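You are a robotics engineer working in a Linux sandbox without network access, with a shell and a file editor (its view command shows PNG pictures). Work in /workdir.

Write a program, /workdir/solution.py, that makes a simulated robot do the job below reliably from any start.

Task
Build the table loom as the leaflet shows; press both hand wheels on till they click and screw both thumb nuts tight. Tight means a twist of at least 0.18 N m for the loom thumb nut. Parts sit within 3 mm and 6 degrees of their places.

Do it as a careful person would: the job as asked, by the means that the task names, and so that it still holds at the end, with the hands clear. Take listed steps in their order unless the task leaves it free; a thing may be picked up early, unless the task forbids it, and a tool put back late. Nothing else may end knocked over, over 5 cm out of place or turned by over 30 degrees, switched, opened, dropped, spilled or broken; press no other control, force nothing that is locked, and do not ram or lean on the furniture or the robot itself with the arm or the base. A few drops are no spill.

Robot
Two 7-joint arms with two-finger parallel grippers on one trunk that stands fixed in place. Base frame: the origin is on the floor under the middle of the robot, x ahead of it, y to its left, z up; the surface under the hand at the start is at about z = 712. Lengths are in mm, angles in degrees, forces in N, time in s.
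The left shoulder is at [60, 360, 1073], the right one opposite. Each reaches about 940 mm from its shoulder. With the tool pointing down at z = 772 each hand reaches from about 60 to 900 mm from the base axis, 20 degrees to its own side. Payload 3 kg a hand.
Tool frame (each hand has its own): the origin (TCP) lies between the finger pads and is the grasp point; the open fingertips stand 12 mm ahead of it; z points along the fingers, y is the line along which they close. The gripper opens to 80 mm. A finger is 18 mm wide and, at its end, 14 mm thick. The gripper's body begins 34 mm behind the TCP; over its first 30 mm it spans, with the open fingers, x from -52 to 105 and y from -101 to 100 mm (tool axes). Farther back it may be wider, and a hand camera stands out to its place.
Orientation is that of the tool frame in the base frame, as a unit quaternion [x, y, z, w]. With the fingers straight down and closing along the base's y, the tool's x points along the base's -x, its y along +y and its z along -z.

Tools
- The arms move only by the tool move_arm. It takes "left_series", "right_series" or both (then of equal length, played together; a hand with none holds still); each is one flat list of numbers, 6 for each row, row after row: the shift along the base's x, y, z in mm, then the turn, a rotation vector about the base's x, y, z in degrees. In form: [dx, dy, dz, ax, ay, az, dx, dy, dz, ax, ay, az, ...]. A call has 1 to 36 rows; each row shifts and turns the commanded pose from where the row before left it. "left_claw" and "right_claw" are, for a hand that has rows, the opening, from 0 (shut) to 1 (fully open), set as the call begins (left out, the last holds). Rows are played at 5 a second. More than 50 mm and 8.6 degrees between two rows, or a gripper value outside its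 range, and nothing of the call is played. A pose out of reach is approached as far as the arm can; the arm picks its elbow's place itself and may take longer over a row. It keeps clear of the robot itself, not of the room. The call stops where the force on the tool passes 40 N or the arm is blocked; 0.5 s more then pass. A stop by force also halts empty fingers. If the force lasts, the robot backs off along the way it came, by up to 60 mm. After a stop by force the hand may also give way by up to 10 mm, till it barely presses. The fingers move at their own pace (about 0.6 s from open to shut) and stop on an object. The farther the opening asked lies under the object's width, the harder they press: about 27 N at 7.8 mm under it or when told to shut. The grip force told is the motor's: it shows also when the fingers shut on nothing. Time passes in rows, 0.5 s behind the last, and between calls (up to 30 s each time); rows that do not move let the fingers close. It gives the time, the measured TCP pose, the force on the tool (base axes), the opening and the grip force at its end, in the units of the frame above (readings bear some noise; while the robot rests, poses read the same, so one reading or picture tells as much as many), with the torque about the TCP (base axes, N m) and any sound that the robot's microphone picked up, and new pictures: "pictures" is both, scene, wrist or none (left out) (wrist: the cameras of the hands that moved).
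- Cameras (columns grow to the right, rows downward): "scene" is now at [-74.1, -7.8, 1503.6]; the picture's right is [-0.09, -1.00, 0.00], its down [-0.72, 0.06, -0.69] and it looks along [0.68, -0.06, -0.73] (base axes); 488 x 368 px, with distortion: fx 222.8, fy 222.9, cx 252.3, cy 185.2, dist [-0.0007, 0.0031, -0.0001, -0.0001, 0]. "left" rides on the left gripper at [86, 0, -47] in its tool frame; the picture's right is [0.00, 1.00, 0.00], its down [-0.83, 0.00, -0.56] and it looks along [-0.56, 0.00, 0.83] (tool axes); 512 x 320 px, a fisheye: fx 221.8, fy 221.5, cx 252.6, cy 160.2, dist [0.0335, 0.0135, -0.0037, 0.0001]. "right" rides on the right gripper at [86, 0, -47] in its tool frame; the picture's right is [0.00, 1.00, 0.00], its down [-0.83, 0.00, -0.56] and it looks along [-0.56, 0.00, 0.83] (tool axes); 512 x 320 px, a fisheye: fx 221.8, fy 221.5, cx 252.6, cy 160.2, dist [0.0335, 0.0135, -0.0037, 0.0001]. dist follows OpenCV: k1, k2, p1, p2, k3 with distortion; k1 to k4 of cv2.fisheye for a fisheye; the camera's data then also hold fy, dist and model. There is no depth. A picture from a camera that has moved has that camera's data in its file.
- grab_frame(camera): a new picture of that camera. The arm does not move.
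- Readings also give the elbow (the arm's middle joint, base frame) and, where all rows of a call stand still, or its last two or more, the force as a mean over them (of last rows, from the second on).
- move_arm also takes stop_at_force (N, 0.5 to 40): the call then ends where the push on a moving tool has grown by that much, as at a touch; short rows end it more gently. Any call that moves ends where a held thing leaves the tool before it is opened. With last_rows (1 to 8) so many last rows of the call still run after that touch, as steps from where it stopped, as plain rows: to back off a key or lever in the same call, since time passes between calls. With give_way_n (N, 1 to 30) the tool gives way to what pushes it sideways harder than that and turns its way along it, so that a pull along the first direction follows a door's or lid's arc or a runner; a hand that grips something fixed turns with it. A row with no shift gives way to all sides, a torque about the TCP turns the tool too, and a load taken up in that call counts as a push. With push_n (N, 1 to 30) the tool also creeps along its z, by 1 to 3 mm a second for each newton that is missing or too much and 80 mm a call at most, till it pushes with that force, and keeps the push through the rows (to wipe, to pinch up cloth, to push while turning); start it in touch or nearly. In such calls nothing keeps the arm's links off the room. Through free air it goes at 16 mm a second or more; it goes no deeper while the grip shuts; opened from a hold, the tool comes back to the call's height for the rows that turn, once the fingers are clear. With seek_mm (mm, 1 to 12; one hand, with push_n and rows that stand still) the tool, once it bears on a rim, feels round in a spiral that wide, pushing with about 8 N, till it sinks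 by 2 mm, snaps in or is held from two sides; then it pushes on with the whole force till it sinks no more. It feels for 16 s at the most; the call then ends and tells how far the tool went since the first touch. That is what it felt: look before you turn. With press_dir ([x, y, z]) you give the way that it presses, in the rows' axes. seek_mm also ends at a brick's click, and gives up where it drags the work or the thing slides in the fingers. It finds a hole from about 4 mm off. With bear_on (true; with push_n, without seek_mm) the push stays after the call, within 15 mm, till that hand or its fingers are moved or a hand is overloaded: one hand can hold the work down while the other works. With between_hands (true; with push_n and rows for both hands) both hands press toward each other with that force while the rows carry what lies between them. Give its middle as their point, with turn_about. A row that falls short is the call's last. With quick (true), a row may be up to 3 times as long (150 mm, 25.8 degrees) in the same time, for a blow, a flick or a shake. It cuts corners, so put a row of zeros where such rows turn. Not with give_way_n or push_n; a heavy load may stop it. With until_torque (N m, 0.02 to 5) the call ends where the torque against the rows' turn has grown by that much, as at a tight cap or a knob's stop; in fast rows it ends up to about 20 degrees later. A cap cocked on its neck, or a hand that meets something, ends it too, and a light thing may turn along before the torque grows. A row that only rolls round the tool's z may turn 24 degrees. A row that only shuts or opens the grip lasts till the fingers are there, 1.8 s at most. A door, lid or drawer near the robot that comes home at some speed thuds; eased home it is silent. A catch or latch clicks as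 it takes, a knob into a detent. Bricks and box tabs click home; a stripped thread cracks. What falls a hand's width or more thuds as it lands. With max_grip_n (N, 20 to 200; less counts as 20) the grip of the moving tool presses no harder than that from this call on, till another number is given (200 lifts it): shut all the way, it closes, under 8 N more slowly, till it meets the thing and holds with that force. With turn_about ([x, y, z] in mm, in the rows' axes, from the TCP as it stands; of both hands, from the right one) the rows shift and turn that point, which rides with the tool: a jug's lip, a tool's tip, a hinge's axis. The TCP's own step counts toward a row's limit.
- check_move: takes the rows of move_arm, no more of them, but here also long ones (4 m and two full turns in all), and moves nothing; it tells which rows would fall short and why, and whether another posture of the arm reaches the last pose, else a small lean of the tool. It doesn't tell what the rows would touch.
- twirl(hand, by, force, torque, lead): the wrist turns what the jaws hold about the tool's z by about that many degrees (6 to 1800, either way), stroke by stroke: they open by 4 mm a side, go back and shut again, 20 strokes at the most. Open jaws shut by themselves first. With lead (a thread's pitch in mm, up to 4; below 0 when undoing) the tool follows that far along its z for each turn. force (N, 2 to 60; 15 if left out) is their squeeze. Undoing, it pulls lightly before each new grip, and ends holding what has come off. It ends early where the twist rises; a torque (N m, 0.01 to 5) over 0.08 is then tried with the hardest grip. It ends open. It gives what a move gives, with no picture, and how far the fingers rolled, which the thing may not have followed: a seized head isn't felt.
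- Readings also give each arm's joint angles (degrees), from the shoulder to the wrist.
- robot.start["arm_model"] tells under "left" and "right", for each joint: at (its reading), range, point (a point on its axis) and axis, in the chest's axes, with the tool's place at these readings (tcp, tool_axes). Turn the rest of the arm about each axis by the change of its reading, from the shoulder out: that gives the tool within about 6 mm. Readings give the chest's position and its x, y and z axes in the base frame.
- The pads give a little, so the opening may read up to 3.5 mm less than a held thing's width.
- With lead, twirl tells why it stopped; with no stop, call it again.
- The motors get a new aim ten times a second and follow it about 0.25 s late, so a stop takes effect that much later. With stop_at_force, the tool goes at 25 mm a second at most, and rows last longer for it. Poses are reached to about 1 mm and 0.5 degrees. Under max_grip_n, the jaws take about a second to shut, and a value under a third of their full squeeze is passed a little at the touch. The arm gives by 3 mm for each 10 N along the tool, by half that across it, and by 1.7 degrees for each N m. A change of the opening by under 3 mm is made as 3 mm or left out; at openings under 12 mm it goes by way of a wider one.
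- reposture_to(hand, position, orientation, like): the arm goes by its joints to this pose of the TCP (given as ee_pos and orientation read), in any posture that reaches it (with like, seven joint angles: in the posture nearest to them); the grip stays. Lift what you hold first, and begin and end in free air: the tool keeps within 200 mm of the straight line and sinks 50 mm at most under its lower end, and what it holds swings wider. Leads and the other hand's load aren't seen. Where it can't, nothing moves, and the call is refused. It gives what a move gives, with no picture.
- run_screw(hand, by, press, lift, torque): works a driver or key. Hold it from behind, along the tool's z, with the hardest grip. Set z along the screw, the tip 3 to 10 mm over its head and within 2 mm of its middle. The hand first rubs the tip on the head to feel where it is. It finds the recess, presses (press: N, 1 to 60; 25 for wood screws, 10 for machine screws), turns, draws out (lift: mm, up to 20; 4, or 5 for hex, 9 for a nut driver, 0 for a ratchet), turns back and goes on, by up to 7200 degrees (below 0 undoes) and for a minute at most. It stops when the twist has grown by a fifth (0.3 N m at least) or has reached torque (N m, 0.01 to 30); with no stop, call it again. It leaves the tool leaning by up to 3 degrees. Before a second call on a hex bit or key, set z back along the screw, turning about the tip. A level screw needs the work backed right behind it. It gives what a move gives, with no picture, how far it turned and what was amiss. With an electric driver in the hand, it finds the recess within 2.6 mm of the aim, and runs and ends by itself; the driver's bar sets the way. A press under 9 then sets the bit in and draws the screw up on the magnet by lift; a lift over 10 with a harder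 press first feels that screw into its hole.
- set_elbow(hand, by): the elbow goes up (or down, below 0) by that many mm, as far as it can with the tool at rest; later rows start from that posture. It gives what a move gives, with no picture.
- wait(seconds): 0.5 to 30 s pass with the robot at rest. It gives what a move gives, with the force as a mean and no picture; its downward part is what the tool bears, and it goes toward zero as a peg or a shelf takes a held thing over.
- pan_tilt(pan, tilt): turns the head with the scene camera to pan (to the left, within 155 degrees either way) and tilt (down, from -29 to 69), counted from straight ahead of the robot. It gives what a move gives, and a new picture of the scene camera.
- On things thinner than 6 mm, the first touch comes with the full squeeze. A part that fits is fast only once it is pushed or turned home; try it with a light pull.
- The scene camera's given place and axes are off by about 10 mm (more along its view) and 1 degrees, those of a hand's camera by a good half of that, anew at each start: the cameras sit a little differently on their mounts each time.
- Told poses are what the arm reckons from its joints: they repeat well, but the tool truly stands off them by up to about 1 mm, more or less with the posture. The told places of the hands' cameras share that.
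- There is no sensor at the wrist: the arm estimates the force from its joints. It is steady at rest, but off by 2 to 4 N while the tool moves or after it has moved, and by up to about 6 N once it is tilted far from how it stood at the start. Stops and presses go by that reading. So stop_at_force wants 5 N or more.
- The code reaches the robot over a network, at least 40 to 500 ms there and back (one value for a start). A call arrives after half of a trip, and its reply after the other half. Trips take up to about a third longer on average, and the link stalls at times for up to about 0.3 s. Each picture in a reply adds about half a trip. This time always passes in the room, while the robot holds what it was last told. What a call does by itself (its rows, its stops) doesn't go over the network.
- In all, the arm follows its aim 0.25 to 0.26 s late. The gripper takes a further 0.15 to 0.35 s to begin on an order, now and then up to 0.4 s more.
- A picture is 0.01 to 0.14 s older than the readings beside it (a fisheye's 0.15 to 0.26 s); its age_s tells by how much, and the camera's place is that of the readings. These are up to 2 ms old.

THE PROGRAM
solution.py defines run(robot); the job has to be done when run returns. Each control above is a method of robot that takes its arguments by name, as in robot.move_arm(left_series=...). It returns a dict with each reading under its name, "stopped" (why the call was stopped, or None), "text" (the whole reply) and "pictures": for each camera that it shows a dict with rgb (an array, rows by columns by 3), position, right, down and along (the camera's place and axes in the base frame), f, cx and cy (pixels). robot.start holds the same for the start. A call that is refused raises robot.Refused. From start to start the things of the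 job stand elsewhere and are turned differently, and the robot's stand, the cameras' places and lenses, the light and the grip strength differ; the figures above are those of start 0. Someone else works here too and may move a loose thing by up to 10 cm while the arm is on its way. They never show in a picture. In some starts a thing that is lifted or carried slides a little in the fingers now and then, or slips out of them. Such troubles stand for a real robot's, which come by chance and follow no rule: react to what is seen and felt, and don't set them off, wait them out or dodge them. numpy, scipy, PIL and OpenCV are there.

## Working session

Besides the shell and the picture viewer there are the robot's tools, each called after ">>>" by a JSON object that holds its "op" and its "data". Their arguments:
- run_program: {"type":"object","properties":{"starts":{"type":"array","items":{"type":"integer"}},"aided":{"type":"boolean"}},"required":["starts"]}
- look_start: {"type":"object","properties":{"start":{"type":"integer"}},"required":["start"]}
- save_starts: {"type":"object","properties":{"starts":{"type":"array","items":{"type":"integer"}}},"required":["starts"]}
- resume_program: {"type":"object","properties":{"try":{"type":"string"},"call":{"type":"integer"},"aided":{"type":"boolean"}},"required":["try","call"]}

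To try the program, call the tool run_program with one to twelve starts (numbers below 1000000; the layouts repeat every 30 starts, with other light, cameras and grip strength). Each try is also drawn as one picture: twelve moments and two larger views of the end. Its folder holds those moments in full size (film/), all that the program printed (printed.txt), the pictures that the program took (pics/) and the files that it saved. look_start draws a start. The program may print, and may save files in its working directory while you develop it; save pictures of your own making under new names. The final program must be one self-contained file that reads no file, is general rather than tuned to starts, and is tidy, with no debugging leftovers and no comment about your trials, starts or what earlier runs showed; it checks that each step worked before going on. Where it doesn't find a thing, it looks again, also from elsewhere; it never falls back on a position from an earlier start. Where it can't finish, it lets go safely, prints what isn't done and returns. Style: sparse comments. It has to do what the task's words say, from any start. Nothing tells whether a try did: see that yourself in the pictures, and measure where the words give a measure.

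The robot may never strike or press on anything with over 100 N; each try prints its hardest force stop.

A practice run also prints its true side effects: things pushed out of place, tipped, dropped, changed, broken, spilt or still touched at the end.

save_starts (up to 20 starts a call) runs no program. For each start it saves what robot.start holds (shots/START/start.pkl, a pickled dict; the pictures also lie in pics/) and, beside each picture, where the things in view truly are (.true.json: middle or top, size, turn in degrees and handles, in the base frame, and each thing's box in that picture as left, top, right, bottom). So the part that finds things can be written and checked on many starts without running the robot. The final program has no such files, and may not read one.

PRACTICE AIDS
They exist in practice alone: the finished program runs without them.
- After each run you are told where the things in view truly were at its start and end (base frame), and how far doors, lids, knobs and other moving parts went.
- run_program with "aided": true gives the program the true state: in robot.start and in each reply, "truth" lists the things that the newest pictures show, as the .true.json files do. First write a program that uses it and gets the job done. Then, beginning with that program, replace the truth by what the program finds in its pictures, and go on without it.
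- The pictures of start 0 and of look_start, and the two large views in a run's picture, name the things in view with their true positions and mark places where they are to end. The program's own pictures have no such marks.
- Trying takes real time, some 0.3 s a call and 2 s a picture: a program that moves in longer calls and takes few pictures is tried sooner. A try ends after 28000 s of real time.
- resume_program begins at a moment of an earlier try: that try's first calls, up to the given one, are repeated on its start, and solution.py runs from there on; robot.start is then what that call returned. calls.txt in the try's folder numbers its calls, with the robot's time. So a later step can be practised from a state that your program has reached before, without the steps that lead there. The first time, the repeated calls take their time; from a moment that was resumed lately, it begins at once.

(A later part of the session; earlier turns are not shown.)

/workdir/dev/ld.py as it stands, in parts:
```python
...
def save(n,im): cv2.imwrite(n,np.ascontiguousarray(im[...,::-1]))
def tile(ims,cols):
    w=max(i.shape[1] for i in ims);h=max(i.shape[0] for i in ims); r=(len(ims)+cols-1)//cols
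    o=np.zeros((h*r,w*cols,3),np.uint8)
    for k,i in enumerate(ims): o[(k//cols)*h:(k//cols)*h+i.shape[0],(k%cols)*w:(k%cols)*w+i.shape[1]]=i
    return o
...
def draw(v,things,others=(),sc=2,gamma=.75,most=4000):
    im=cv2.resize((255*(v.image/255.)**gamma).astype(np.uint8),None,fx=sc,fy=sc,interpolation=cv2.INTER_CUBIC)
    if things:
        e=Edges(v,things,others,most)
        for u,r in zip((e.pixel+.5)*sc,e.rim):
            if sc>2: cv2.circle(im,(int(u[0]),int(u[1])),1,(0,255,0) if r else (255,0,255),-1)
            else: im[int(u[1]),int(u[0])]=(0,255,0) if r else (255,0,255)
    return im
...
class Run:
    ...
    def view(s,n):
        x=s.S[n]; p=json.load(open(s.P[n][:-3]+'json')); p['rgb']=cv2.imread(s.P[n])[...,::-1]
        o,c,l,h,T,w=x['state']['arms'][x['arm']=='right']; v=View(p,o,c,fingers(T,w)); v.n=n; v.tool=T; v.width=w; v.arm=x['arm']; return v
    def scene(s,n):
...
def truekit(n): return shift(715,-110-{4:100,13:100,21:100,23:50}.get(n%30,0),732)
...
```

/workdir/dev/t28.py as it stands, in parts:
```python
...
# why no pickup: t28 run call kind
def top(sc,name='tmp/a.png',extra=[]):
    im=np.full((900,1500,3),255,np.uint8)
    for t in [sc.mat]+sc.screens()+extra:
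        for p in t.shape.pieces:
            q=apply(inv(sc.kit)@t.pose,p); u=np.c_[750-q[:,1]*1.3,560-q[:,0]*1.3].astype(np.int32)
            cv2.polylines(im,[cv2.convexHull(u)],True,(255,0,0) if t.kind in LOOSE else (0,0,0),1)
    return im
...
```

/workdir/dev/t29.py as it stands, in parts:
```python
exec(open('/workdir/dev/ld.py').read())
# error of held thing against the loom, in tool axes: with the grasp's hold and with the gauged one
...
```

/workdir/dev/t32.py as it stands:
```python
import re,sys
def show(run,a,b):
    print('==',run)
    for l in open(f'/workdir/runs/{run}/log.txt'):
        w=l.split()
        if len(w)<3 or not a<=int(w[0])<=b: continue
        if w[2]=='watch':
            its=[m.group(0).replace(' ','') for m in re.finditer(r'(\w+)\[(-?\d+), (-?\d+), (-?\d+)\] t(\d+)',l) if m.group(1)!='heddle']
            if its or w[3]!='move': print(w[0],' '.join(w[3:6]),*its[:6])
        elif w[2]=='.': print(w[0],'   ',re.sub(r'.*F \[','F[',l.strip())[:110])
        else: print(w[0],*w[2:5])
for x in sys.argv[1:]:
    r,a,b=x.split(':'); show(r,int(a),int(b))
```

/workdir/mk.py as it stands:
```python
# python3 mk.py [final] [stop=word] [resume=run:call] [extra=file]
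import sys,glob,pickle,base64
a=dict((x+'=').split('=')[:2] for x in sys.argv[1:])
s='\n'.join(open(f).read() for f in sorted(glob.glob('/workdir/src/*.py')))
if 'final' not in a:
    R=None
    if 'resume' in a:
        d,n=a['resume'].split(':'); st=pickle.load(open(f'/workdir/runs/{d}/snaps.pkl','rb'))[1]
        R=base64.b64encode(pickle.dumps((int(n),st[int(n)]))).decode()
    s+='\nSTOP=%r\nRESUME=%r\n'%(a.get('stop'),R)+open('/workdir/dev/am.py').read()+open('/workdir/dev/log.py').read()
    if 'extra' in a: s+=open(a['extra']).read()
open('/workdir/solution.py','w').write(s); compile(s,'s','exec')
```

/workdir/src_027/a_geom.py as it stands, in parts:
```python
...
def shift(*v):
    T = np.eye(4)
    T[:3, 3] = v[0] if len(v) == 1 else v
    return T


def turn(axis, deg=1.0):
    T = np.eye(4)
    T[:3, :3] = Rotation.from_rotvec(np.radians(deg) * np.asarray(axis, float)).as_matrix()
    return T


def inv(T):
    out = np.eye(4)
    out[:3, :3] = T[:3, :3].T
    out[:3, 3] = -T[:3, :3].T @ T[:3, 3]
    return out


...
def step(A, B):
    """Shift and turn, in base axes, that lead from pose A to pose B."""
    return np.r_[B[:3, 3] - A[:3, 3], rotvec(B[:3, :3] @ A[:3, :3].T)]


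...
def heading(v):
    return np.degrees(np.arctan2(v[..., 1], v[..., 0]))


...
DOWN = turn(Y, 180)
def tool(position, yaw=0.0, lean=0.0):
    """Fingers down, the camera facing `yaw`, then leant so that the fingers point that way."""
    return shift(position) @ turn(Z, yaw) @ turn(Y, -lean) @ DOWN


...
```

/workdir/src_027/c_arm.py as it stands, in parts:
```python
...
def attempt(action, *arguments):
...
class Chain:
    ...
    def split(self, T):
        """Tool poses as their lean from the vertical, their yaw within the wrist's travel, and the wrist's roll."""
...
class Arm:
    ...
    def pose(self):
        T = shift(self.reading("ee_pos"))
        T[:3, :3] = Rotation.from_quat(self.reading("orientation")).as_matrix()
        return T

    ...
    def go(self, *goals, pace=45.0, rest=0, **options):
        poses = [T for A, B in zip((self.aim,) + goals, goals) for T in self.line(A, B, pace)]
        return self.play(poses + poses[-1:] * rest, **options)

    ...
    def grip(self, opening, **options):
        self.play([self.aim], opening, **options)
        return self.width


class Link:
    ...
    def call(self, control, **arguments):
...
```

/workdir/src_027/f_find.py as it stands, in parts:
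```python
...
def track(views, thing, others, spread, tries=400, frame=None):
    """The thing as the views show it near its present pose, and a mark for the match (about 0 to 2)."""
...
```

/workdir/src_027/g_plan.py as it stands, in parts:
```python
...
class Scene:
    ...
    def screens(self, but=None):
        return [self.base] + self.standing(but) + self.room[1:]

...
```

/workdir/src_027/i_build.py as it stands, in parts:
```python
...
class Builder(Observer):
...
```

```bash
cd /workdir; ls runs/027_start124/pics | tail -5; ls runs/027_start124/pics | grep -v scene | sed -n '150,190p' | tr '\n' ' '; cat dev/ld.py
```

```text
934_right.png
936_right.json
936_right.png
938_right.json
938_right.png
384_right.png 386_right.json 386_right.png 391_right.json 391_right.png 396_right.json 396_right.png 404_right.json 404_right.png 406_right.json 406_right.png 410_right.json 410_right.png 414_right.json 414_right.png 423_right.json 423_right.png 425_right.json 425_right.png 429_right.json 429_right.png 432_right.json 432_right.png 441_right.json 441_right.png 443_right.json 443_right.png 448_right.json 448_right.png 452_right.json 452_right.png 460_right.json 460_right.png 462_right.json 462_right.png 466_right.json 466_right.png 470_right.json 470_right.png 472_right.json 472_right.png import os,glob,pickle,time,sys; os.chdir('/workdir')
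for f in sorted(glob.glob('src/*.py'))+['dev/am.py']: exec(compile(open(f).read(),f,'exec'))
np.set_printoptions(precision=2,suppress=True,linewidth=170)
def save(n,im): cv2.imwrite(n,np.ascontiguousarray(im[...,::-1]))
def tile(ims,cols):
    w=max(i.shape[1] for i in ims);h=max(i.shape[0] for i in ims); r=(len(ims)+cols-1)//cols
    o=np.zeros((h*r,w*cols,3),np.uint8)
    for k,i in enumerate(ims): o[(k//cols)*h:(k//cols)*h+i.shape[0],(k%cols)*w:(k%cols)*w+i.shape[1]]=i
    return o
def spose(s):
    st=s['state']; n=s['cam']; T=shift(st[n+'_ee_pos']); T[:3,:3]=Rotation.from_quat(st[n+'_orientation']).as_matrix(); return T
def mkview(s,offset=np.eye(4),cast=np.zeros(3)): return View(s,offset,cast,fingers(spose(s),s['state'][s['cam']+'_width']))
def draw(v,things,others=(),sc=2,gamma=.75,most=4000):
    im=cv2.resize((255*(v.image/255.)**gamma).astype(np.uint8),None,fx=sc,fy=sc,interpolation=cv2.INTER_CUBIC)
    if things:
        e=Edges(v,things,others,most)
        for u,r in zip((e.pixel+.5)*sc,e.rim):
            if sc>2: cv2.circle(im,(int(u[0]),int(u[1])),1,(0,255,0) if r else (255,0,255),-1)
            else: im[int(u[1]),int(u[0])]=(0,255,0) if r else (255,0,255)
    return im
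def crop(v,things,others=(),sc=4,r=45,c=None):
    im=draw(v,things,others,sc); u=(v.project(things[0].middle if c is None else c)+.5)*sc
    return cv2.getRectSubPix(im,(2*r*sc,2*r*sc),(round(float(u[0]))-.5,round(float(u[1]))-.5))[::-1,::-1]
I=np.eye(4)
def kitthings(K): return [t.at(K@t.pose) for t in [Thing('mat',I,MAT),Thing('base',I,BASE)]+[Thing('holder',I,h) for h in HOLDERS]+[Thing(k,T) for k,T in NESTS]]
def survey14(n):
    d=f'runs/014_start{n}'; cal=pickle.load(open('dev/cal14.pkl','rb')); S=pickle.load(open(d+'/shots.pkl','rb')); V=[]
    for h in('left','right'):
        v=[mkview(s,cal[d,h][0]) for s in S if s['cam']==h]; c=colour_cast(v)
        for x in v: x.cast=c
        V+=v
    tr=list({(t['name'],tuple(t['centre'])):t for s in S[1:] for t in s['truth']}.values())
    return V,stepped(cal[d,'left'][1],step(cal[d,'left'][1],cal[d,'right'][1])/2),tr
N14=(0,1,2,3,4,5,9,13,15,18,20,25)
class FakeRobot:
    def __init__(s,n): s.start=pickle.load(open(f'shots/{n}/start.pkl','rb'))
def mkarms(n=0):
    L=Link(FakeRobot(n)); return [Arm(L,'left'),Arm(L,'right')]
def desc(m,th,sc):
    if not m: return 'NONE'
    A=th.pose@m.reach; B=sc.kit@m.goal@m.hold; c=m.arm.chain
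    return '%s c%.1f w%d o%d pick(l%d y%d m%d) put(l%d y%d m%d) hold%s %s'%(m.arm.name[0],m.cost,m.width,m.opening,leaning(A),c.split(A)[1],c.solve([A])[1][0],leaning(B),c.split(B)[1],c.solve([B])[1][0],m.hold[:3,3].round(),m.seat or ('stage',m.goal[:3,3].round().tolist(),round(angle(m.goal[:3,2],Z))))
import json
class Run:
    def __init__(s,d):
        s.d='runs/'+d; s.S={x['n']:x for x in pickle.load(open(s.d+'/snaps.pkl','rb'))[0]}; s.start=int(d.split('start')[1])
        P=sorted(glob.glob(s.d+'/pics/*.png'),key=lambda f:int(os.path.basename(f).split('_')[0])); P=[p for p in P if 'scene' not in p and not os.path.basename(p).startswith('000')]
        s.P=dict(zip(sorted(s.S),P[len(P)-len(s.S):]))
    def view(s,n):
        x=s.S[n]; p=json.load(open(s.P[n][:-3]+'json')); p['rgb']=cv2.imread(s.P[n])[...,::-1]
        o,c,l,h,T,w=x['state']['arms'][x['arm']=='right']; v=View(p,o,c,fingers(T,w)); v.n=n; v.tool=T; v.width=w; v.arm=x['arm']; return v
    def scene(s,n):
        S=s.S[n]['state']; sc=Scene(S['kit'],mkarms(s.start%30)); sc.parts=[]
        for k,p,su,h in S['parts']: t=Thing(k,p); t.sure=su; t.handled=h; sc.parts.append(t)
        sc.room=[Thing(k,p,Shape(pc,500 if k=='table' else 50)) for k,p,pc in S['room']]
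        for x,(i,d,p) in zip(sc.seats,S['seats']): x.part=None if i is None else sc.parts[i]; x.done=d; x.pose=p
        for a,(o,c,l,h,T,w) in zip(sc.arms,S['arms']):
            a.offset=o; a.cast=c; a.load=None if l is None else sc.parts[l]; a.hold=h; a.aim=T
            if a.load: a.load.pose=T@inv(h)
        sc.arm=sc.arms[s.S[n]['arm']=='right']; return sc
def truekit(n): return shift(715,-110-{4:100,13:100,21:100,23:50}.get(n%30,0),732)
def survey20(d):
    R=Run(d); N=sorted(R.S); n1=N[16]; S=R.S[n1]['state']; V=[]
    for n in N[:16]:
        x=R.S[n]; p=json.load(open(R.P[n][:-3]+'json')); p['rgb']=cv2.imread(R.P[n])[...,::-1]
        k=x['arm']=='right'; o,c=S['arms'][k][:2]; T,w=x['state']['arms'][k][4:]; v=View(p,o,c,fingers(T,w)); v.n=n; V.append(v)
    return V,S['kit'],R
```

```bash
cd /workdir; export OMP_NUM_THREADS=1 OPENBLAS_NUM_THREADS=1; cat > dev/t33.py <<'E'
exec(open('/workdir/dev/ld.py').read())
ims=[]
for x in sys.argv[1:]:
    d,ns=x.split(':'); R=Run(d)
    for n in map(int,ns.split(',')):
        im=np.ascontiguousarray(draw(R.view(n),[],sc=1)[::-1,::-1]); cv2.putText(im,d[-3:]+':'+str(n),(5,20),0,.6,(255,255,0),2); ims.append(im)
        print(n,[(t['name'].split()[-1],(np.array(t['centre'])-truekit(R.start)[:3,3]).astype(int).tolist(),t['tilt']) for t in R.S[n]['truth'] if os.environ.get('K','key') in t['name']])
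save('tmp/a.png',tile(ims,3))
E
python3 dev/t33.py 027_start124:641,663,667 027_start127:36,38 027_start137:174; W=170 ./L 027_start127 35 38;  W=170 ./L 027_start137 170 174; W=170 ./L 027_start130 126 131
```

```text
641 []
663 []
667 []
36 [('key', [-176, 191, -1], 0), ('key', [137, -21, -11], 90), ('key', [-101, 12, -1], 43), ('key', [-110, -30, -1], 0)]
38 [('key', [-176, 191, -1], 0), ('key', [137, -21, -11], 90), ('key', [-101, 12, -1], 43), ('key', [-110, -30, -1], 0)]
174 [('key', [-70, 406, -11], 90), ('key', [-60, 100, 51], 0), ('key', [-122, 140, -1], 0), ('key', [-59, -101, 51], 0)]
36 track key (v36) mark 0.19 [-0.1 1.8 0.2 -1.0 -0.2 -0.5] TRUE err[-11.8 58.4 1.7] yaw 133.5/166 tilt 1.0/43
38 track key (v36,v38) mark 0.15 [0.3 0.2 -0.1 -0.4 0.3 0.4] TRUE err[-11.0 56.6 1.5] yaw 134.4/166 tilt 0.5/43
38 identify (v36,v38) key[-108.6 63.9 -1.4] mark 0.31 rival 0.22 up [0 0 1.0]
38 !! TROUBLE lost the key
38 ===== near side
38 search key key[-112.6 68.7 -0.8]
172 track key (v172) mark 0.14 [0.8 -1.2 0.1 0.6 0.2 0.7] TRUE err[58.4 -12.4 4.7] yaw 45.8/33 tilt 0.6/90
174 track key (v172,v174) mark 0.16 [1.0 -1.1 -0.1 0.8 0.1 0.2] TRUE err[58.3 -12.9 4.5] yaw 45.3/33 tilt 0.8/90
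174 identify (v172,v174) key[-7.8 391.7 -6.6] mark 0.23 rival 0.21 up [0 0 1.0]
174 !! TROUBLE lost the key
174 ===== far left key
174 search key key[-12.1 394.6 -7.3]
129 track key (v129) mark 0.20 [-1.4 0.3 -0.3 0 -0.2 -0.2] TRUE err[-50.1 -51.6 4.7] yaw 3.7/179 tilt 0.2/90
131 track key (v129,v131) mark 0.19 [-1.8 0.9 -0.3 0 0.3 -0.2] TRUE err[-50.8 -51.2 4.9] yaw 3.7/179 tilt 0.3/90
131 identify (v129,v131) key[-198.2 255.0 -1.1] mark 0.22 rival 0.21 up [0 0 1.0]
131 !! TROUBLE lost the key
131 ===== far left key
131 search key key[-194.8 256.3 -1.1]
131 wound right False [20.0, 47.0, 26.0, 106.0, -44.0, 13.0, 16.0] [41.0, 42.0, 8.0, 109.0, 4.0, 8.0, -19.0]
```

View /workdir/tmp/a.png

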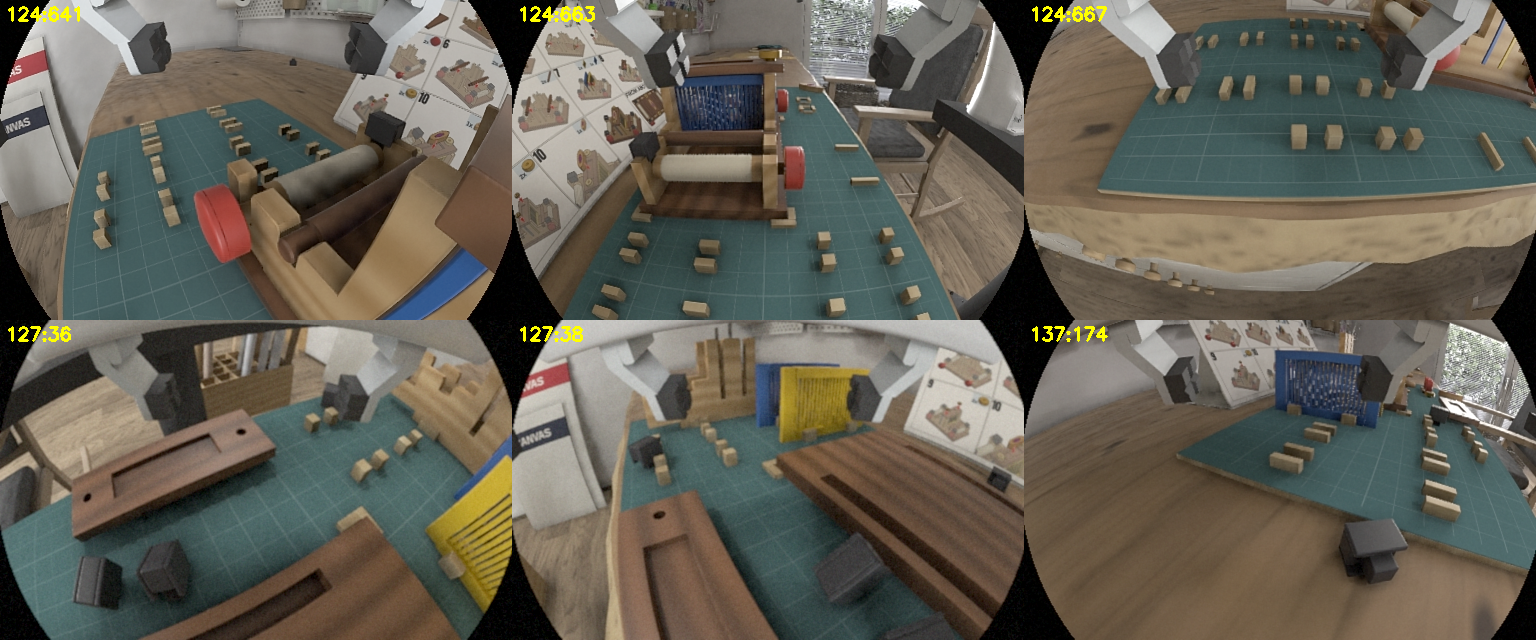

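```bash
cd /workdir && cat > dev/x12.py <<'E'

# experiment: repeated first tightening
SEENK=[None]; TR=[]
def chk(self,label):
    r=self.link.call('grab_frame',camera='scene'); out=[]
    for t in r['truth']:
        c=np.array(t['centre'])-self.scene.kit[:3,3].round()
        if 'key' in t['name'] and (abs(c[2]-50)>2 or t['tilt']>4): out.append((c.astype(int).tolist(),t['tilt']))
    n=sum('key' in t['name'] for t in r['truth'])
    if (n,len(out))!=SEENK[0]: TR.append('<<KEYS %s %d %s>>'%(label,n,out)); SEENK[0]=n,len(out)
def build(self):
    arm=self.arms[1]; S=arm.aim=arm.pose; S=shift(S[:3,3])@turn(Z,heading(-S[:3,0]))@DOWN
    at=lambda a:S@turn(Z,a); rng=np.random.default_rng(1)
    def rd(l=''): TR.append('%s%d/%d'%(l,round(100*(arm.torque-rest)),round(10*arm.width-230))); chk(self,l)
    rest=arm.torque
    for k in range(10):
        a=rng.uniform(0,30); arm.go(at(a)); rest=arm.torque; arm.grip(0,max_grip_n=20)
        arm.go(at(165),until_torque=0.2); rd('stroke'); arm.grip(34); arm.go(at(a)); rest=arm.torque
        arm.grip(0,max_grip_n=36); rd('close')
        for d in range(3,70,3):
            arm.go(at(a+d)); rd()
            if arm.torque-rest>0.3 and arm.width<23.9: break
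        arm.grip(34); chk(self,'open'); arm.go(at(a+d-3+60)); arm.grip(0); arm.go(at(a+d-3-rng.uniform(0,10))); rd('undo'); arm.grip(34)
        print(k,*TR); TR.clear()
Builder.build=lambda self: attempt(build,self)
Builder.undone=lambda self: []
E
python3 mk.py resume=027_start135:430 extra=dev/x12.py
```

```text
(no output)
```

>>> {"op": "resume_program", "data": {"try": "027_start135", "call": 486, "aided": true}}

```text
start 135: the program ran to its end; ended at 1293 s after 330 calls; force stops 0; side effects: loom key1 on the floor; picture: runs/031_start135/film.png
truly, at the start (base frame, mm): loom side middle [665.0, 235.0, 784.0], turned 0.0 degrees; loom side middle [665.0, 175.0, 784.0], turned 0.0 degrees; loom beam middle [727.0, -284.0, 731.0], turned -90.0 degrees; loom rod middle [735.0, -404.0, 726.0], turned -90.0 degrees; blue heddle middle [740.0, 115.0, 757.0], turned -90.0 degrees; loom beam middle [727.0, -344.0, 731.0], turned -90.0 degrees; loom rod middle [735.0, -454.0, 726.0], turned -90.0 degrees; yellow heddle middle [740.0, 60.0, 757.0], turned -90.0 degrees; bearing key middle [612.0, 287.0, 725.0], turned -90.0 degrees; bearing key middle [603.0, -45.0, 731.0], turned -60.0 degrees; bearing key middle [502.0, 121.0, 725.0], turned -78.0 degrees; bearing key middle [563.0, 90.0, 731.0], turned -105.0 degrees; loom top bar middle [543.0, -80.0, 731.0], turned 0.0 degrees; loom shuttle middle [511.0, -228.0, 726.0], turned -112.0 degrees; loom hand wheel middle [580.0, -284.0, 738.0], turned -90.0 degrees; loom thumb nut middle [573.0, -473.0, 724.0], turned -100.0 degrees
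truly, at the end (base frame, mm): loom side middle [777.0, -110.0, 788.0], turned 90.0 degrees; loom side middle [657.0, -110.0, 788.0], turned -90.0 degrees; loom beam middle [709.0, -10.0, 762.0], turned -90.0 degrees; loom rod middle [718.0, -48.0, 774.0], turned -90.0 degrees; blue heddle middle [718.0, -94.0, 791.0], turned -90.0 degrees; loom beam middle [710.0, -210.0, 762.0], turned -90.0 degrees; loom rod middle [718.0, -172.0, 774.0], turned -90.0 degrees; yellow heddle middle [718.0, -126.0, 791.0], turned -90.0 degrees; bearing key middle [657.0, -10.0, 783.0], turned 90.0 degrees; bearing key middle [1195.0, 5.0, 9.0], turned 103.0 degrees; bearing key middle [658.0, -210.0, 783.0], turned -90.0 degrees; bearing key middle [778.0, -210.0, 783.0], turned -90.0 degrees; loom top bar middle [717.0, -111.0, 839.0], turned -90.0 degrees; loom shuttle middle [512.0, -228.0, 726.0], turned -112.0 degrees; loom hand wheel middle [635.0, -9.0, 762.0], turned -90.0 degrees; loom thumb nut middle [573.0, -473.0, 724.0], turned -101.0 degrees
0 stroke-12/7 <<KEYS stroke 4 []>> close3/11 20/11 24/11 35/11 36/11 38/11 43/11 43/11 35/14 33/14 32/18 29/18 27/22 22/22 17/22 12/18 7/18 -6/14 -3/11 -13/7 4/7 42/3 undo-6/3
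1 stroke-5/7 close-7/11 -7/7 5/7 18/3 21/3 18/3 28/3 35/3 undo7/3
2 stroke-23/7 close-1/14 6/11 -6/7 16/3 29/3 40/3 undo-3/3
3 stroke11/14 close0/18 24/18 32/18 34/18 33/18 35/18 36/22 26/22 19/22 16/18 6/18 8/14 1/11 -7/7 9/7 30/3 undo10/3
4 stroke-16/7 close-5/7 19/3 33/3 undo7/3 <<KEYS undo 4 [([476, 116, -725], 90)]>>
5 stroke-6/7 close1/11 27/11 23/11 29/11 39/11 44/11 48/14 43/18 43/18 37/18 30/22 24/22 23/18 12/18 7/14 5/14 -1/11 -14/7 23/3 48/3 undo2/3
6 stroke-7/7 close2/11 -3/7 7/7 32/3 undo6/3
7 stroke-5/7 close-2/7 -7/7 20/3 17/3 29/3 19/3 42/3 undo-7/3 <<KEYS undo 4 [([476, 116, -725], 90), ([58, -104, 50], 15)]>>
8 stroke12/22 <<KEYS stroke 4 [([476, 116, -725], 90)]>> close8/7 12/7 9/7 21/7 30/7 undo9/3
9 stroke-19/7 close4/14 5/11 -14/7 13/3 24/3 20/3 30/3 29/3 37/3 undo4/3
The loom is built.
```

```bash
cd /workdir && grep -h -i 'crack' runs/02*/log.txt | head -3; python3 dev/t32.py 027_start123:700:742 | cut -c1-150 | grep -v 'claw w [0-9.]*$' | sed 's/key\[-7[0-9],10[0-9],4[0-9]\]t[0-9]*//' | tail -32; grep -c . runs/027_start123/log.txt; W=150 ./L 027_start120 478 532 'track\|wound\|F \[.*w [0-9.]* $' | head -50
```

```text
721     F[5.3 -6.5 0.0] T -0.06 w 0.0
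722     F[5.0 -9.3 4.9] T -0.04 w 0.0
723     F[5.9 -8.3 3.3] T -0.06 w 0.0
724 move w 0.0 bar[-8,14,111]t5
724     F[5.6 -7.7 1.8] T -0.04 w 0.0
725     F[3.5 -6.3 3.6] T 0.06 w 0.0
726     F[4.7 -7.8 1.7] T -0.04 w 0.0
727 claw w 34.0 side[62,16,57]t2 side[-58,14,55]t1 beam[2,106,29]t91 rod[2,77,41]t90 beam[-5,-85,30]t92 rod[1,-47,42]t92
727     F[0.8 1.7 1.1] T -0.09 w 34.0
728 move w 34.8 side[59,16,63]t4 side[-62,14,55]t4 beam[0,106,33]t94 rod[-1,76,44]t87 beam[-8,-86,33]t95 rod[-2,-47,45]t94
728     F[6.6 2.7 -1.2] T -0.21 w 34.8
728 twist -> False
729 claw w 0.0 side[54,16,70]t7 side[-65,13,56]t7 beam[-3,106,36]t97 rod[-5,76,48]t84 beam[-12,-86,36]t98 rod[-6,-47,49]t97
730 claw w 38.8 side[61,16,59]t2 side[-60,13,55]t2 beam[1,106,30]t92 rod[0,76,42]t89 beam[-7,-86,31]t93 rod[-1,-47,43]t93
731 move w 38.0 side[61,16,57]t2 key[63,116,49]t2
732 track nut (v732)
732 track nut (v732)
732 shows_seated -> False
734 move w 79.6 key[60,-84,53]t2
735 track nut (v732,v735)
735 track nut (v732,v735)
735 shows_seated -> False
736 claw w 79.6 key[-64,118,48]t129 bar[0,13,107]t1
737 track nut (v732,v735,v737)
737 track nut (v732,v735,v737)
737 shows_seated -> False
737 !! TROUBLE the
737 turned 2640
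737 ===== near nut
737 tighten near nut
739 track nut (v739)
741     F[2.8 -0.8 3.3] T -0.02 w 38.2 stopped in row 4 (right hand): touch
1521
479 gauge yellow heddle v479 marks 1.37 1.43 1.49 [1.9 0 0.3 -0.1 0.9 0]   TRUE err[-0.7 -0.9 1.5] yaw 0.2/90 tilt 1.1/0
481 . r [718.6 -126.4 905.7] F [-1.0 0.5 -1.1] w 9.2 touch
482 gauge yellow heddle v482 marks 1.39 1.39 1.43 [-2.8 0.1 -0.1 0.2 -1.4 0]   TRUE err[-0.2 -0.1 0.8] yaw 0/90 tilt 1.9/4
483 . r [719.1 -126.1 892.6] F [-0.7 -0.4 -1.3] w 9.2 touch
484 gauge yellow heddle v484 marks 1.13 1.10 1.34 [-1.7 -0.5 0.1 0.1 -0.8 0.2]   TRUE err[-6.6 -1.1 -1.4] yaw 179.7/90 tilt 2.6/17
485 . r [718.6 -126.1 891.6] F [-1.9 -0.7 0.9] w 9.2 touch
486 gauge yellow heddle v486 marks 1.10 1.10 1.35 [0.2 0.2 0 -0.3 0.2 -0.1]   TRUE err[-7.4 -0.2 -1.3] yaw 179.8/90 tilt 2.1/17
487 . r [718.6 -126.3 891.4] F [-1.1 -0.1 2.4] w 9.2 touch
487 lower -> False miss[4.8 0.2 62.9 0.1 -2.1 -0.3] !!
490 gauge yellow heddle v490 marks 1.06 1.03 1.22 [-0.5 0 0 0.1 -0.3 -0.1]   TRUE err[-6.7 -1.1 -0.4] yaw 179.8/90 tilt 0.3/14
492 . r [717.1 -126.4 892.9] F [-0.3 -0.6 -0.1] w 9.2 touch
493 gauge yellow heddle v493 marks 1.09 1.07 1.32 [0.4 -0.5 -0.1 0.2 0.3 0]   TRUE err[-7.3 -0.5 0] yaw 179.6/90 tilt 0.2/14
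494 . r [717.1 -126.3 892.7] F [0.2 -0.2 0.8] w 9.2 touch
494 lower -> False miss[0.3 -0.5 64.0 -0.4 0.2 -0.1] !!
497 gauge yellow heddle v497 marks 1.05 1.05 1.27 [0.1 0.4 0 -0.2 0.1 0.1]   TRUE err[-7.4 -0.4 -0.6] yaw 179.9/90 tilt 0.5/14
499 . r [713.5 -125.6 837.7] F [-4.9 -0.5 0.1] w 9.2 touch
500 gauge yellow heddle v500 marks 1.01 0.94 1.19 [1.2 0 0.2 0 -0.2 -0.4]   TRUE err[-8.6 -0.6 -0.4] yaw 0.2/90 tilt 0.4/14
501 . r [713.7 -125.6 831.1] F [-5.2 1.1 1.4] w 9.2 touch
502 . r [713.8 -125.8 828.3] F [-4.8 -0.2 0.7] w 9.2 touch
502 lower -> True miss[-3.7 0.2 -0.8 -0.2 0.8 0.2]
505 shows_seated -> True
505 ===== bar
505 carry bar[-171.4 30.8 -1.2] (bar)
505 plan -> r c2.2 w52 o68 pick(l0 y89 m47) put(l0 y0 m31) hold[0 0 3.0] bar
505 grasp bar[-171.4 30.8 -1.2] move
513 put right [0 0 107.0] [0 0 27.0]
516 gauge bar v516 marks 1.09 1.06 1.09 [-0.5 0.3 0 0 -0.1 -0.1]   TRUE err[0.1 -0.9 1.3] yaw 179.6/90 tilt 0.2/0
518 gauge bar v518 marks 0.99 0.95 0.98 [-0.1 -0.1 -0.2 0 0 -0.1]   TRUE err[-0.1 -0.9 1.3] yaw 179.7/90 tilt 0.2/0
519 . r [716.0 -110.2 860.7] F [0.2 -1.1 -0.7] w 51.3 touch
520 gauge bar v520 marks 0.89 0.74 0.89 [-0.2 0.5 0.1 -0.1 2.8 0.2]   TRUE err[0.3 -0.6 1.4] yaw 179.6/90 tilt 3.1/3
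521 . r [716.5 -109.8 859.8] F [-1.1 -0.8 -1.4] w 51.3 touch
522 gauge bar v522 marks 0.85 0.57 0.84 [-0.2 -0.6 -0.1 0.1 1.0 -0.1]   TRUE err[1.0 -0.8 1.7] yaw 179.6/90 tilt 3.6/4
523 . r [716.1 -109.7 859.6] F [-0.8 -1.2 -1.1] w 51.3 touch
523 lower -> False miss[0.6 0.5 16.8 -0.2 2.0 -0.2] !!
526 gauge bar v526 marks 0.94 0.42 1.02 [0.7 0.4 0.4 0.1 2.1 0.1]   TRUE err[0.1 -0.9 1.8] yaw 0/90 tilt 0.3/0
528 gauge bar v528 marks 0.86 0.45 0.97 [-0.2 -0.3 -0.3 0 0 0]   TRUE err[-0.2 -0.8 1.7] yaw 0/90 tilt 1.2/1
530 . r [716.0 -109.8 857.3] F [-0.5 0.1 -0.8] w 51.3 touch
531 gauge bar v531 marks 0.22 0.28 0.53 [-1.5 -0.2 -0.3 -0.1 13.1 0] MOVED SLID TRUE err[1.8 -0.9 0.7] yaw 0/90 tilt 12.0/5
531 lower -> False miss[1.8 0.1 15.4 -0.1 12.0 0] !!
532 !! TROUBLE the bar does not go in
532 set_down right [-172.6 30.1 -0.7]
532 put right [-172.6 30.1 -0.7] [0 0 25.0] exact=False
```

```bash
cd /workdir; export OMP_NUM_THREADS=1 OPENBLAS_NUM_THREADS=1; for s in 127 131; do grep -n -E 'heddle does not' runs/027_start$s/log.txt | head -2; done; for s in 120 122 123 127 130 131 132 134 135 137 138; do awk '/===== blue heddle/{p=1} /===== bar/{p=0} p' runs/027_start$s/log.txt | grep -E 'touch|lower|gauge .*(SLID|/[2-9]$|/[0-9][0-9]$)' | sed 's/^ *\([0-9]*\) *[0-9.]* */\1 /; s/. move_arm . \[[-0-9.]* [-0-9.]* \([0-9.]*\)\].*/z\1/; s/lower -> True.*/OK/; s/gauge .* marks/g/; s/TRUE err.*tilt//; s/lower -> False.*/FAIL/' | tr '\n' ';' | cut -c1-900; echo " <$s"; done
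```

```text
634: 590  984.3  !! TROUBLE the yellow heddle does not go in
464: 449  955.7  !! TROUBLE the blue heddle does not go in
463 z829.6;463 OK;481 z905.7;482 g 1.39 1.39 1.43 [-2.8 0.1 -0.1 0.2 -1.4 0.0]    1.9/4;483 z892.6;484 g 1.13 1.10 1.34 [-1.7 -0.5 0.1 0.1 -0.8 0.2]    2.6/17;485 z891.6;486 g 1.10 1.10 1.35 [0.2 0.2 -0.0 -0.3 0.2 -0.1]    2.1/17;487 z891.4;487 FAIL;490 g 1.06 1.03 1.22 [-0.5 -0.0 0.0 0.1 -0.3 -0.1]    0.3/14;492 z892.9;493 g 1.09 1.07 1.32 [0.4 -0.5 -0.1 0.2 0.3 0.0]    0.2/14;494 z892.7;494 FAIL;497 g 1.05 1.05 1.27 [0.1 0.4 0.0 -0.2 0.1 0.1]    0.5/14;499 z837.7;500 g 1.01 0.94 1.19 [1.2 0.0 0.2 0.0 -0.2 -0.4]    0.4/14;501 z831.1;502 z828.3;502 OK;
 <120
412 z829.5;412 OK;430 z830.0;431 z830.0;431 OK;
 <122
436 OK;456 z828.7;457 z828.7;457 OK;
 <123
575 z828.4;575 OK;590 g 1.31 1.60 1.57 [1.6 -0.2 5.6 0.0 0.2 -0.1] MOVED SLID  0.6/0;594 g 2.03 2.01 2.03 [-0.3 0.0 -0.4 0.1 -0.2 0.1] MOVED SLID  0.1/0;596 g 2.04 2.01 2.05 [0.3 -0.2 0.2 -0.0 0.1 0.1] MOVED SLID  0.2/0;598 z801.0;599 z801.0;599 OK;619 z828.8;619 OK;
 <127
454 z828.4;454 OK;472 z829.4;473 z829.4;473 OK;
 <130
449 g 1.56 1.99 1.90 [1.5 -0.6 5.9 -0.0 -0.2 -0.1] MOVED SLID  0.3/0;453 g 1.86 1.86 1.84 [-0.0 0.2 -0.1 -0.1 -0.0 0.2] MOVED SLID  0.1/0;455 g 1.83 1.83 1.84 [-0.1 0.4 0.2 0.0 -0.3 -0.1] MOVED SLID  0.2/0;456 z801.1;457 z801.1;457 OK;476 z828.2;476 OK;494 z828.8;494 OK;
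 <131
406 z828.1;407 z828.1;407 OK;425 z830.1;425 OK;
 <132
510 z827.1;510 OK;528 z828.2;528 OK;
 <134
370 z828.1;370 OK;388 z829.8;388 OK;
 <135
388 OK;407 z827.9;407 OK;
 <137
384 z826.5;384 OK;402 OK;
 <138
```

```bash
cd /workdir; export OMP_NUM_THREADS=1 OPENBLAS_NUM_THREADS=1; cat > dev/t34.py <<'E'
exec(open('/workdir/dev/ld.py').read())
R=Run('027_start120'); ims=[]; h0=R.scene(477).arm.hold
for n in (477,479,482,484,490,497):
    sc=R.scene(n); v=R.view(n); a=sc.arm; th=a.load.at(v.tool@inv(h0)); out=[]
    for sp in ((1,.4,.7,.4,1.5,.4),(.5,.4,.7,.4,9,.4),(4,.4,4,.4,9,.4)):
        s,m=track([v],th,sc.screens(),sp,800,v.tool); out.append('%.2f %s'%(m,step(I,inv(v.tool)@s.pose@inv(th.pose)@v.tool)[[0,2,4]].round(1)))
        if sp[0]==.5: im=draw(v,[s],sc.screens(),2)[::-1,::-1]; ims.append(im[:,312:712])
    print(n,*out,[t['tilt'] for t in R.S[n]['truth'] if 'yellow' in t['name']])
save('tmp/a.png',tile(ims[1:5],4))
E
python3 dev/t34.py
```

```text
477 1.48 [ 0.2 -0.3 -0. ] 1.39 [0.1 0.2 3.7] 1.48 [1.3 1.  2.7] [0]
479 1.37 [0.9 0.  0.9] 1.33 [0.  0.2 4.1] 1.49 [1.6 0.3 2.1] [0]
482 1.40 [ 0.1 -0.1 -0.6] 1.29 [0.1 0.2 3.8] 1.46 [ 0.9  0.1 -0.3] [4]
484 1.13 [-0.6 -0.  -1.4] 1.29 [  0.    0.1 -10. ] 1.35 [ -0.2  -0.2 -11.2] [17]
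490 1.06 [-0.6 -0.  -1.2] 1.18 [-0.1 -0.  -7.7] 1.30 [ -0.6  -0.8 -13. ] [14]
497 1.06 [-0.6 -0.1 -1.2] 1.27 [ -0.   -0.  -12.9] 1.27 [ -0.7  -0.7 -12.6] [14]
```

View /workdir/tmp/a.png

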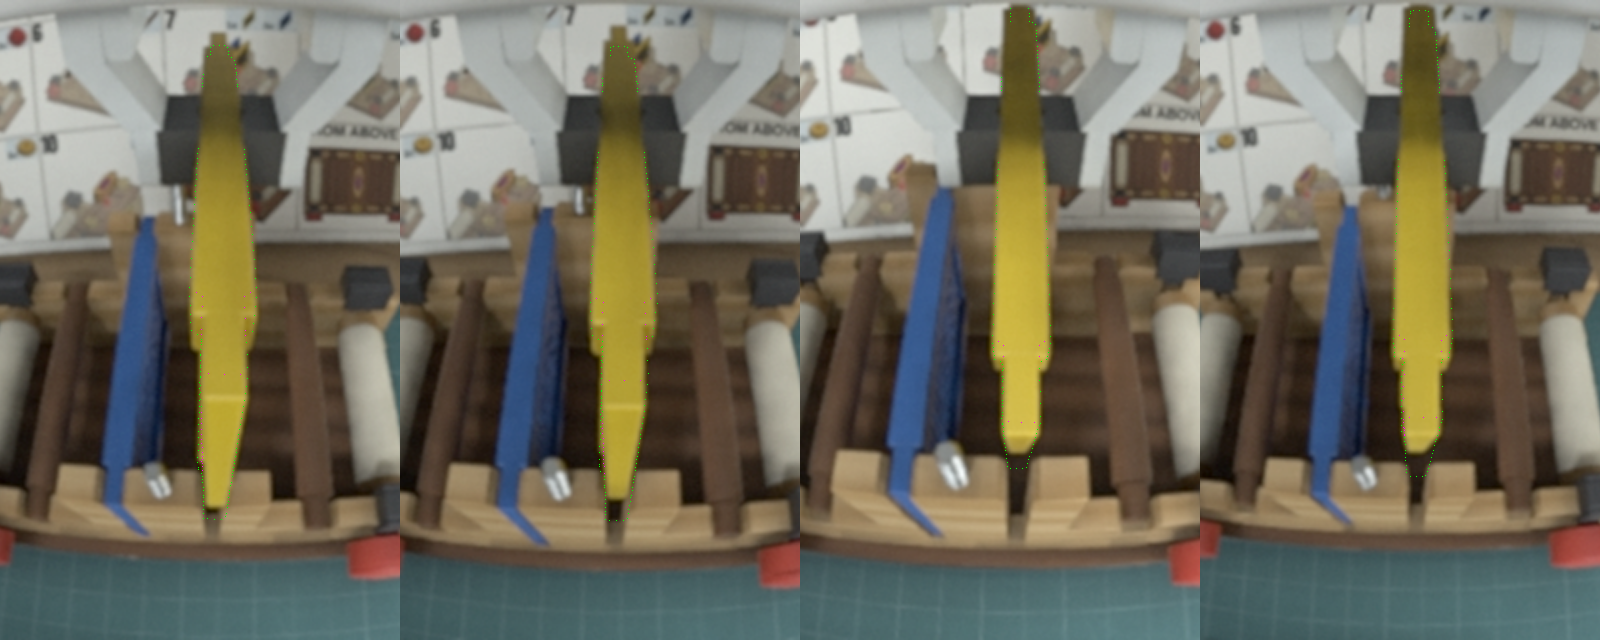

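```bash
cd /workdir; for k in side heddle; do grep -hE "gauge (blue |yellow )?$k" runs/027*/log.txt | grep -v MOVED | grep '/0$' | sed 's/.*TRUE err\[\([-0-9.]*\) \([-0-9.]*\) \([-0-9.]*\)\].*tilt \([0-9.]*\).*/\1 \2 \3 \4/' | python3 -c "
import sys,numpy as np
a=np.loadtxt(sys.stdin); print('$k',len(a),'mean',a.mean(0).round(2),'sd',a.std(0).round(2),'tilt pct',np.percentile(a[:,3],[50,80,95,100]))"; done; grep -hE "hook ->" runs/027*/log.txt | awk '{print $5}' | sort | uniq -c; grep -E "lower -> False" runs/027*/log.txt | grep -v start120 | cut -c6-120;  N=30 W=140 ./S 027_start122; N=30 W=140 ./S 027_start134
```

```text
side 38 mean [0.2  0.05 0.67 0.39] sd [0.51 0.53 0.66 0.27] tilt pct [0.3  0.66 0.9  1.  ]
heddle 25 mean [0.18 0.03 1.07 0.27] sd [0.7  0.56 0.56 0.2 ] tilt pct [0.2  0.4  0.48 1.1 ]
     31 free
027_start127/log.txt: 552  922.6   lower -> False miss[0.9 -0.4 7.7 -0.1 -2.1 0.0] !!
027_start130/log.txt: 786 1581.4    lower -> False miss[0.0 -0.3 4.6 0.1 -0.1 0.2] !!
027_start134/log.txt: 400  651.2   lower -> False miss[-2.6 0.9 -0.5 -0.3 -0.0 0.2] !!
027_start134/log.txt: 404  655.3   lower -> False miss[-2.6 1.9 -0.7 0.1 -0.0 -0.1] !!
027_start134/log.txt: 410  660.5   lower -> False miss[-3.8 1.2 -0.7 0.1 0.1 -0.1] !!
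027_start134/log.txt: 867 1532.5    lower -> False miss[0.0 -1.1 4.5 -0.1 -0.0 -0.0] !!
027_start134/log.txt: 872 1537.9    lower -> False miss[0.2 -0.8 4.0 -0.1 0.2 -0.2] !!
027_start134/log.txt: 877 1543.0    lower -> False miss[-0.0 -1.0 4.6 -0.2 0.0 -0.2] !!
027_start134/log.txt: 883 1549.1    lower -> False miss[-0.0 -0.4 4.4 -0.5 -0.1 -0.1] !!
027_start134/log.txt: 889 1555.2    lower -> False miss[0.0 -0.4 4.0 -0.0 -0.1 -0.2] !!
027_start134/log.txt: 895 1561.3    lower -> False miss[0.3 -0.7 4.3 -0.0 0.2 -0.2] !!
027_start134/log.txt: 983 1708.9   lower -> False miss[-0.4 0.5 2.7 0.4 -0.2 0.2] !!
== 027_start122  721 1415.3 END cpu 101
105 !! TROUBLE no way to take the side
315 shows_seated -> False !!
346 straighten
679 shows_seated -> False !!
== 027_start134  997 1728.0 END cpu 131
80 !! TROUBLE no way to take the side
137 . r [735.4 -345.0 792.7] F [-1.0 -0.9 -0.1] T -0.1 w 0 stopped in row 2 (right hand): the held thing left the tool; the commanded pose i
137 !! TROUBLE lost the beam
137 search beam beam[12.0 -235.3 53.5]
141 straighten
267 . r [582.3 -283.3 848.3] F [1.0 -0.6 0.1] T -0.24 w 0 stopped in row 3 (right hand): the held thing left the tool; the commanded pose is
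267 !! TROUBLE lost the wheel
267 search wheel wheel[-133.8 -173.6 105.7]
271 straighten
298 . r [545.2 -419.2 794.4] F [-0.3 0.3 0.8] T -0.26 w 0 stopped in row 9 (right hand): the held thing left the tool; the commanded pose is
298 !! TROUBLE lost the wheel
298 search wheel wheel[-170.2 -309.7 52.9]
302 straighten
382 !! TROUBLE the wheel is not as last seen
400 lower -> False miss[-2.6 0.9 -0.5 -0.3 0 0.2] !!
404 lower -> False miss[-2.6 1.9 -0.7 0.1 0 -0.1] !!
410 lower -> False miss[-3.8 1.2 -0.7 0.1 0.1 -0.1] !!
444 straighten
744 shows_seated -> False !!
748 shows_seated -> False !!
752 shows_seated -> False !!
752 !! TROUBLE the key does not sit right
770 !! TROUBLE lost the key
770 search key key[62.2 95.9 51.1]
781 !! TROUBLE lost the key
781 search key key[-206.9 5.1 -1.0]
842 !! TROUBLE no grip on the key
862 gauge key v862 marks 0.19 0.30 0.50 [-2.8 0 -6.8 0 10.1 0] MOVED SLID TRUE err[-1.8 -1.1 -2.3] yaw 149.0/174 tilt 9.9/85
864 gauge key v864 marks 0.50 0.45 0.53 [0 0 0.1 0 0.4 0] MOVED SLID TRUE err[-1.3 -1.2 -2.8] yaw 149.8/174 tilt 0.6/85
867 lower -> False miss[0 -1.1 4.5 -0.1 0 0] !!
```

```bash
cd /workdir; export OMP_NUM_THREADS=1 OPENBLAS_NUM_THREADS=1; W=150 ./L 027_start122 105 125 'track\|wound\|F \[.*w [0-9.]* $' | head -12; W=150 ./L 027_start134 80 90 'track\|wound\|F \[.*w [0-9.]* $' | head -8; W=150 ./L 027_start134 770 866 'track\|wound\|F \[.*w [0-9.]* $\|mark 0\.[0-6]' | head -40
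```

```text
105 shows_seated -> True
105 ===== far side
105 carry side[-50.4 345.5 51.5] (far side)
105 plan -> NONE
105 slide_heddles side[-50.4 345.5 51.5]
105 !! TROUBLE no way to take the side
105 ===== far side
105 carry side[-50.4 345.5 51.5] (far side)
105 inspect side[-50.4 345.5 51.5]
110 inspect -> side[-50.5 344.4 53.6] up[0 0 1.0]TRUE err[0.2 -0.1 1.7] yaw 179.9/0 tilt 0.1/0
110 plan -> r c2.2 w12 o28 pick(l19 y179 m3) put(l20 y-90 m24) hold[-1.0 0 94.8] far side
110 grasp side[-50.5 344.4 53.6] move
80 shows_seated -> True
80 ===== far side
80 carry side[-50.3 345.4 51.5] (far side)
80 plan -> NONE
80 slide_heddles side[-50.3 345.4 51.5]
80 !! TROUBLE no way to take the side
80 ===== far side
80 carry side[-50.3 345.4 51.5] (far side)
770 !! TROUBLE lost the key
770 ===== far left key
770 search key key[62.2 95.9 51.1]
775 identify (v775,v772) key[42.2 182.6 -1.3] mark 0.96 rival 0.88 up [0.6 0 0.8]
775 identify (v775) key[-206.9 5.1 -1.0] mark 0.97 rival 0.86 up [0 0 1.0]
775 identify (v775) key[-228.8 -94.4 -7.4] mark 0.73 rival 0.67 up [1.0 0 0]
775 identify (v775) key[-233.0 -126.0 -11.1] mark 0.74 rival 0.72 up [0 1.0 0]
775 discover -> key[-60.0 100.0 51.0] key[-60.0 -100.0 51.0] key[60.0 -100.0 51.0] key[-206.9 5.1 -1.0]
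775 carry key[-206.9 5.1 -1.0] 
775 inspect key[-206.9 5.1 -1.0]
781 !! TROUBLE lost the key
781 ===== far left key
781 search key key[-206.9 5.1 -1.0]
785 discover -> key[-60.0 100.0 51.0] key[-60.0 -100.0 51.0] key[60.0 -100.0 51.0]
787 discover -> key[-60.0 100.0 51.0] key[-60.0 -100.0 51.0] key[60.0 -100.0 51.0]
790 discover -> key[-60.0 100.0 51.0] key[-60.0 -100.0 51.0] key[60.0 -100.0 51.0]
824 identify (v799,v803,v797) key[42.0 181.3 -1.6] mark 1.15 rival 1.00 up [0.6 0 0.8]
824 discover -> key[-60.0 100.0 51.0] key[-60.0 -100.0 51.0] key[60.0 -100.0 51.0] key[42.0 181.3 -1.6]
824 carry key[42.0 181.3 -1.6] 
824 inspect key[42.0 181.3 -1.6]
831 identify (v827,v831) key[43.2 181.9 -1.1] mark 1.02 rival 0.91 up [0.6 0 0.8]
831 inspect -> key[43.2 182.0 -1.3] up[0.6 0 0.8]TRUE err[3.7 2.5 -0.3] yaw 158.1/158 tilt 39.0/90
831 plan -> l c4.9 w18 o28 pick(l13 y-20 m25) put(l30 y89 m17) hold[2.5 0 9.3] far left key
831 grasp key[43.2 182.0 -1.3] move
837 . l [756.5 75.3 749.2] F [0.4 -3.2 -1.2] w 29.5 touch
842 !! TROUBLE no grip on the key
842 ===== far left key
842 carry key[43.7 182.1 -1.3] 
842 inspect key[43.7 182.1 -1.3]
850 identify (v846,v850) key[42.8 186.8 -2.0] mark 0.97 rival 0.73 up [0.6 0 0.8]
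850 inspect -> key[42.8 186.8 -2.0] up[0.6 0 0.8]TRUE err[4.8 3.1 -3.3] yaw 159.6/160 tilt 34.0/90
850 plan -> l c5.2 w18 o45 pick(l21 y-174 m31) put(l15 y-89 m12) hold[2.1 0 12.7] far left key
850 grasp key[42.8 186.8 -2.0] move
858 set_down left [-170.0 5.0 -1.0]
858 put left [-170.0 5.0 -1.0] [0 0 15.0] exact=False
862 gauge key v862 marks 0.19 0.30 0.50 [-2.8 0 -6.8 0 10.1 0] MOVED SLID TRUE err[-1.8 -1.1 -2.3] yaw 149.0/174 tilt 9.9/85
864 gauge key v864 marks 0.50 0.45 0.53 [0 0 0.1 0 0.4 0] MOVED SLID TRUE err[-1.3 -1.2 -2.8] yaw 149.8/174 tilt 0.6/85
866 . l [544.0 -104.7 740.2] F [0 -0.2 -0.8] w 26.0 touch
```

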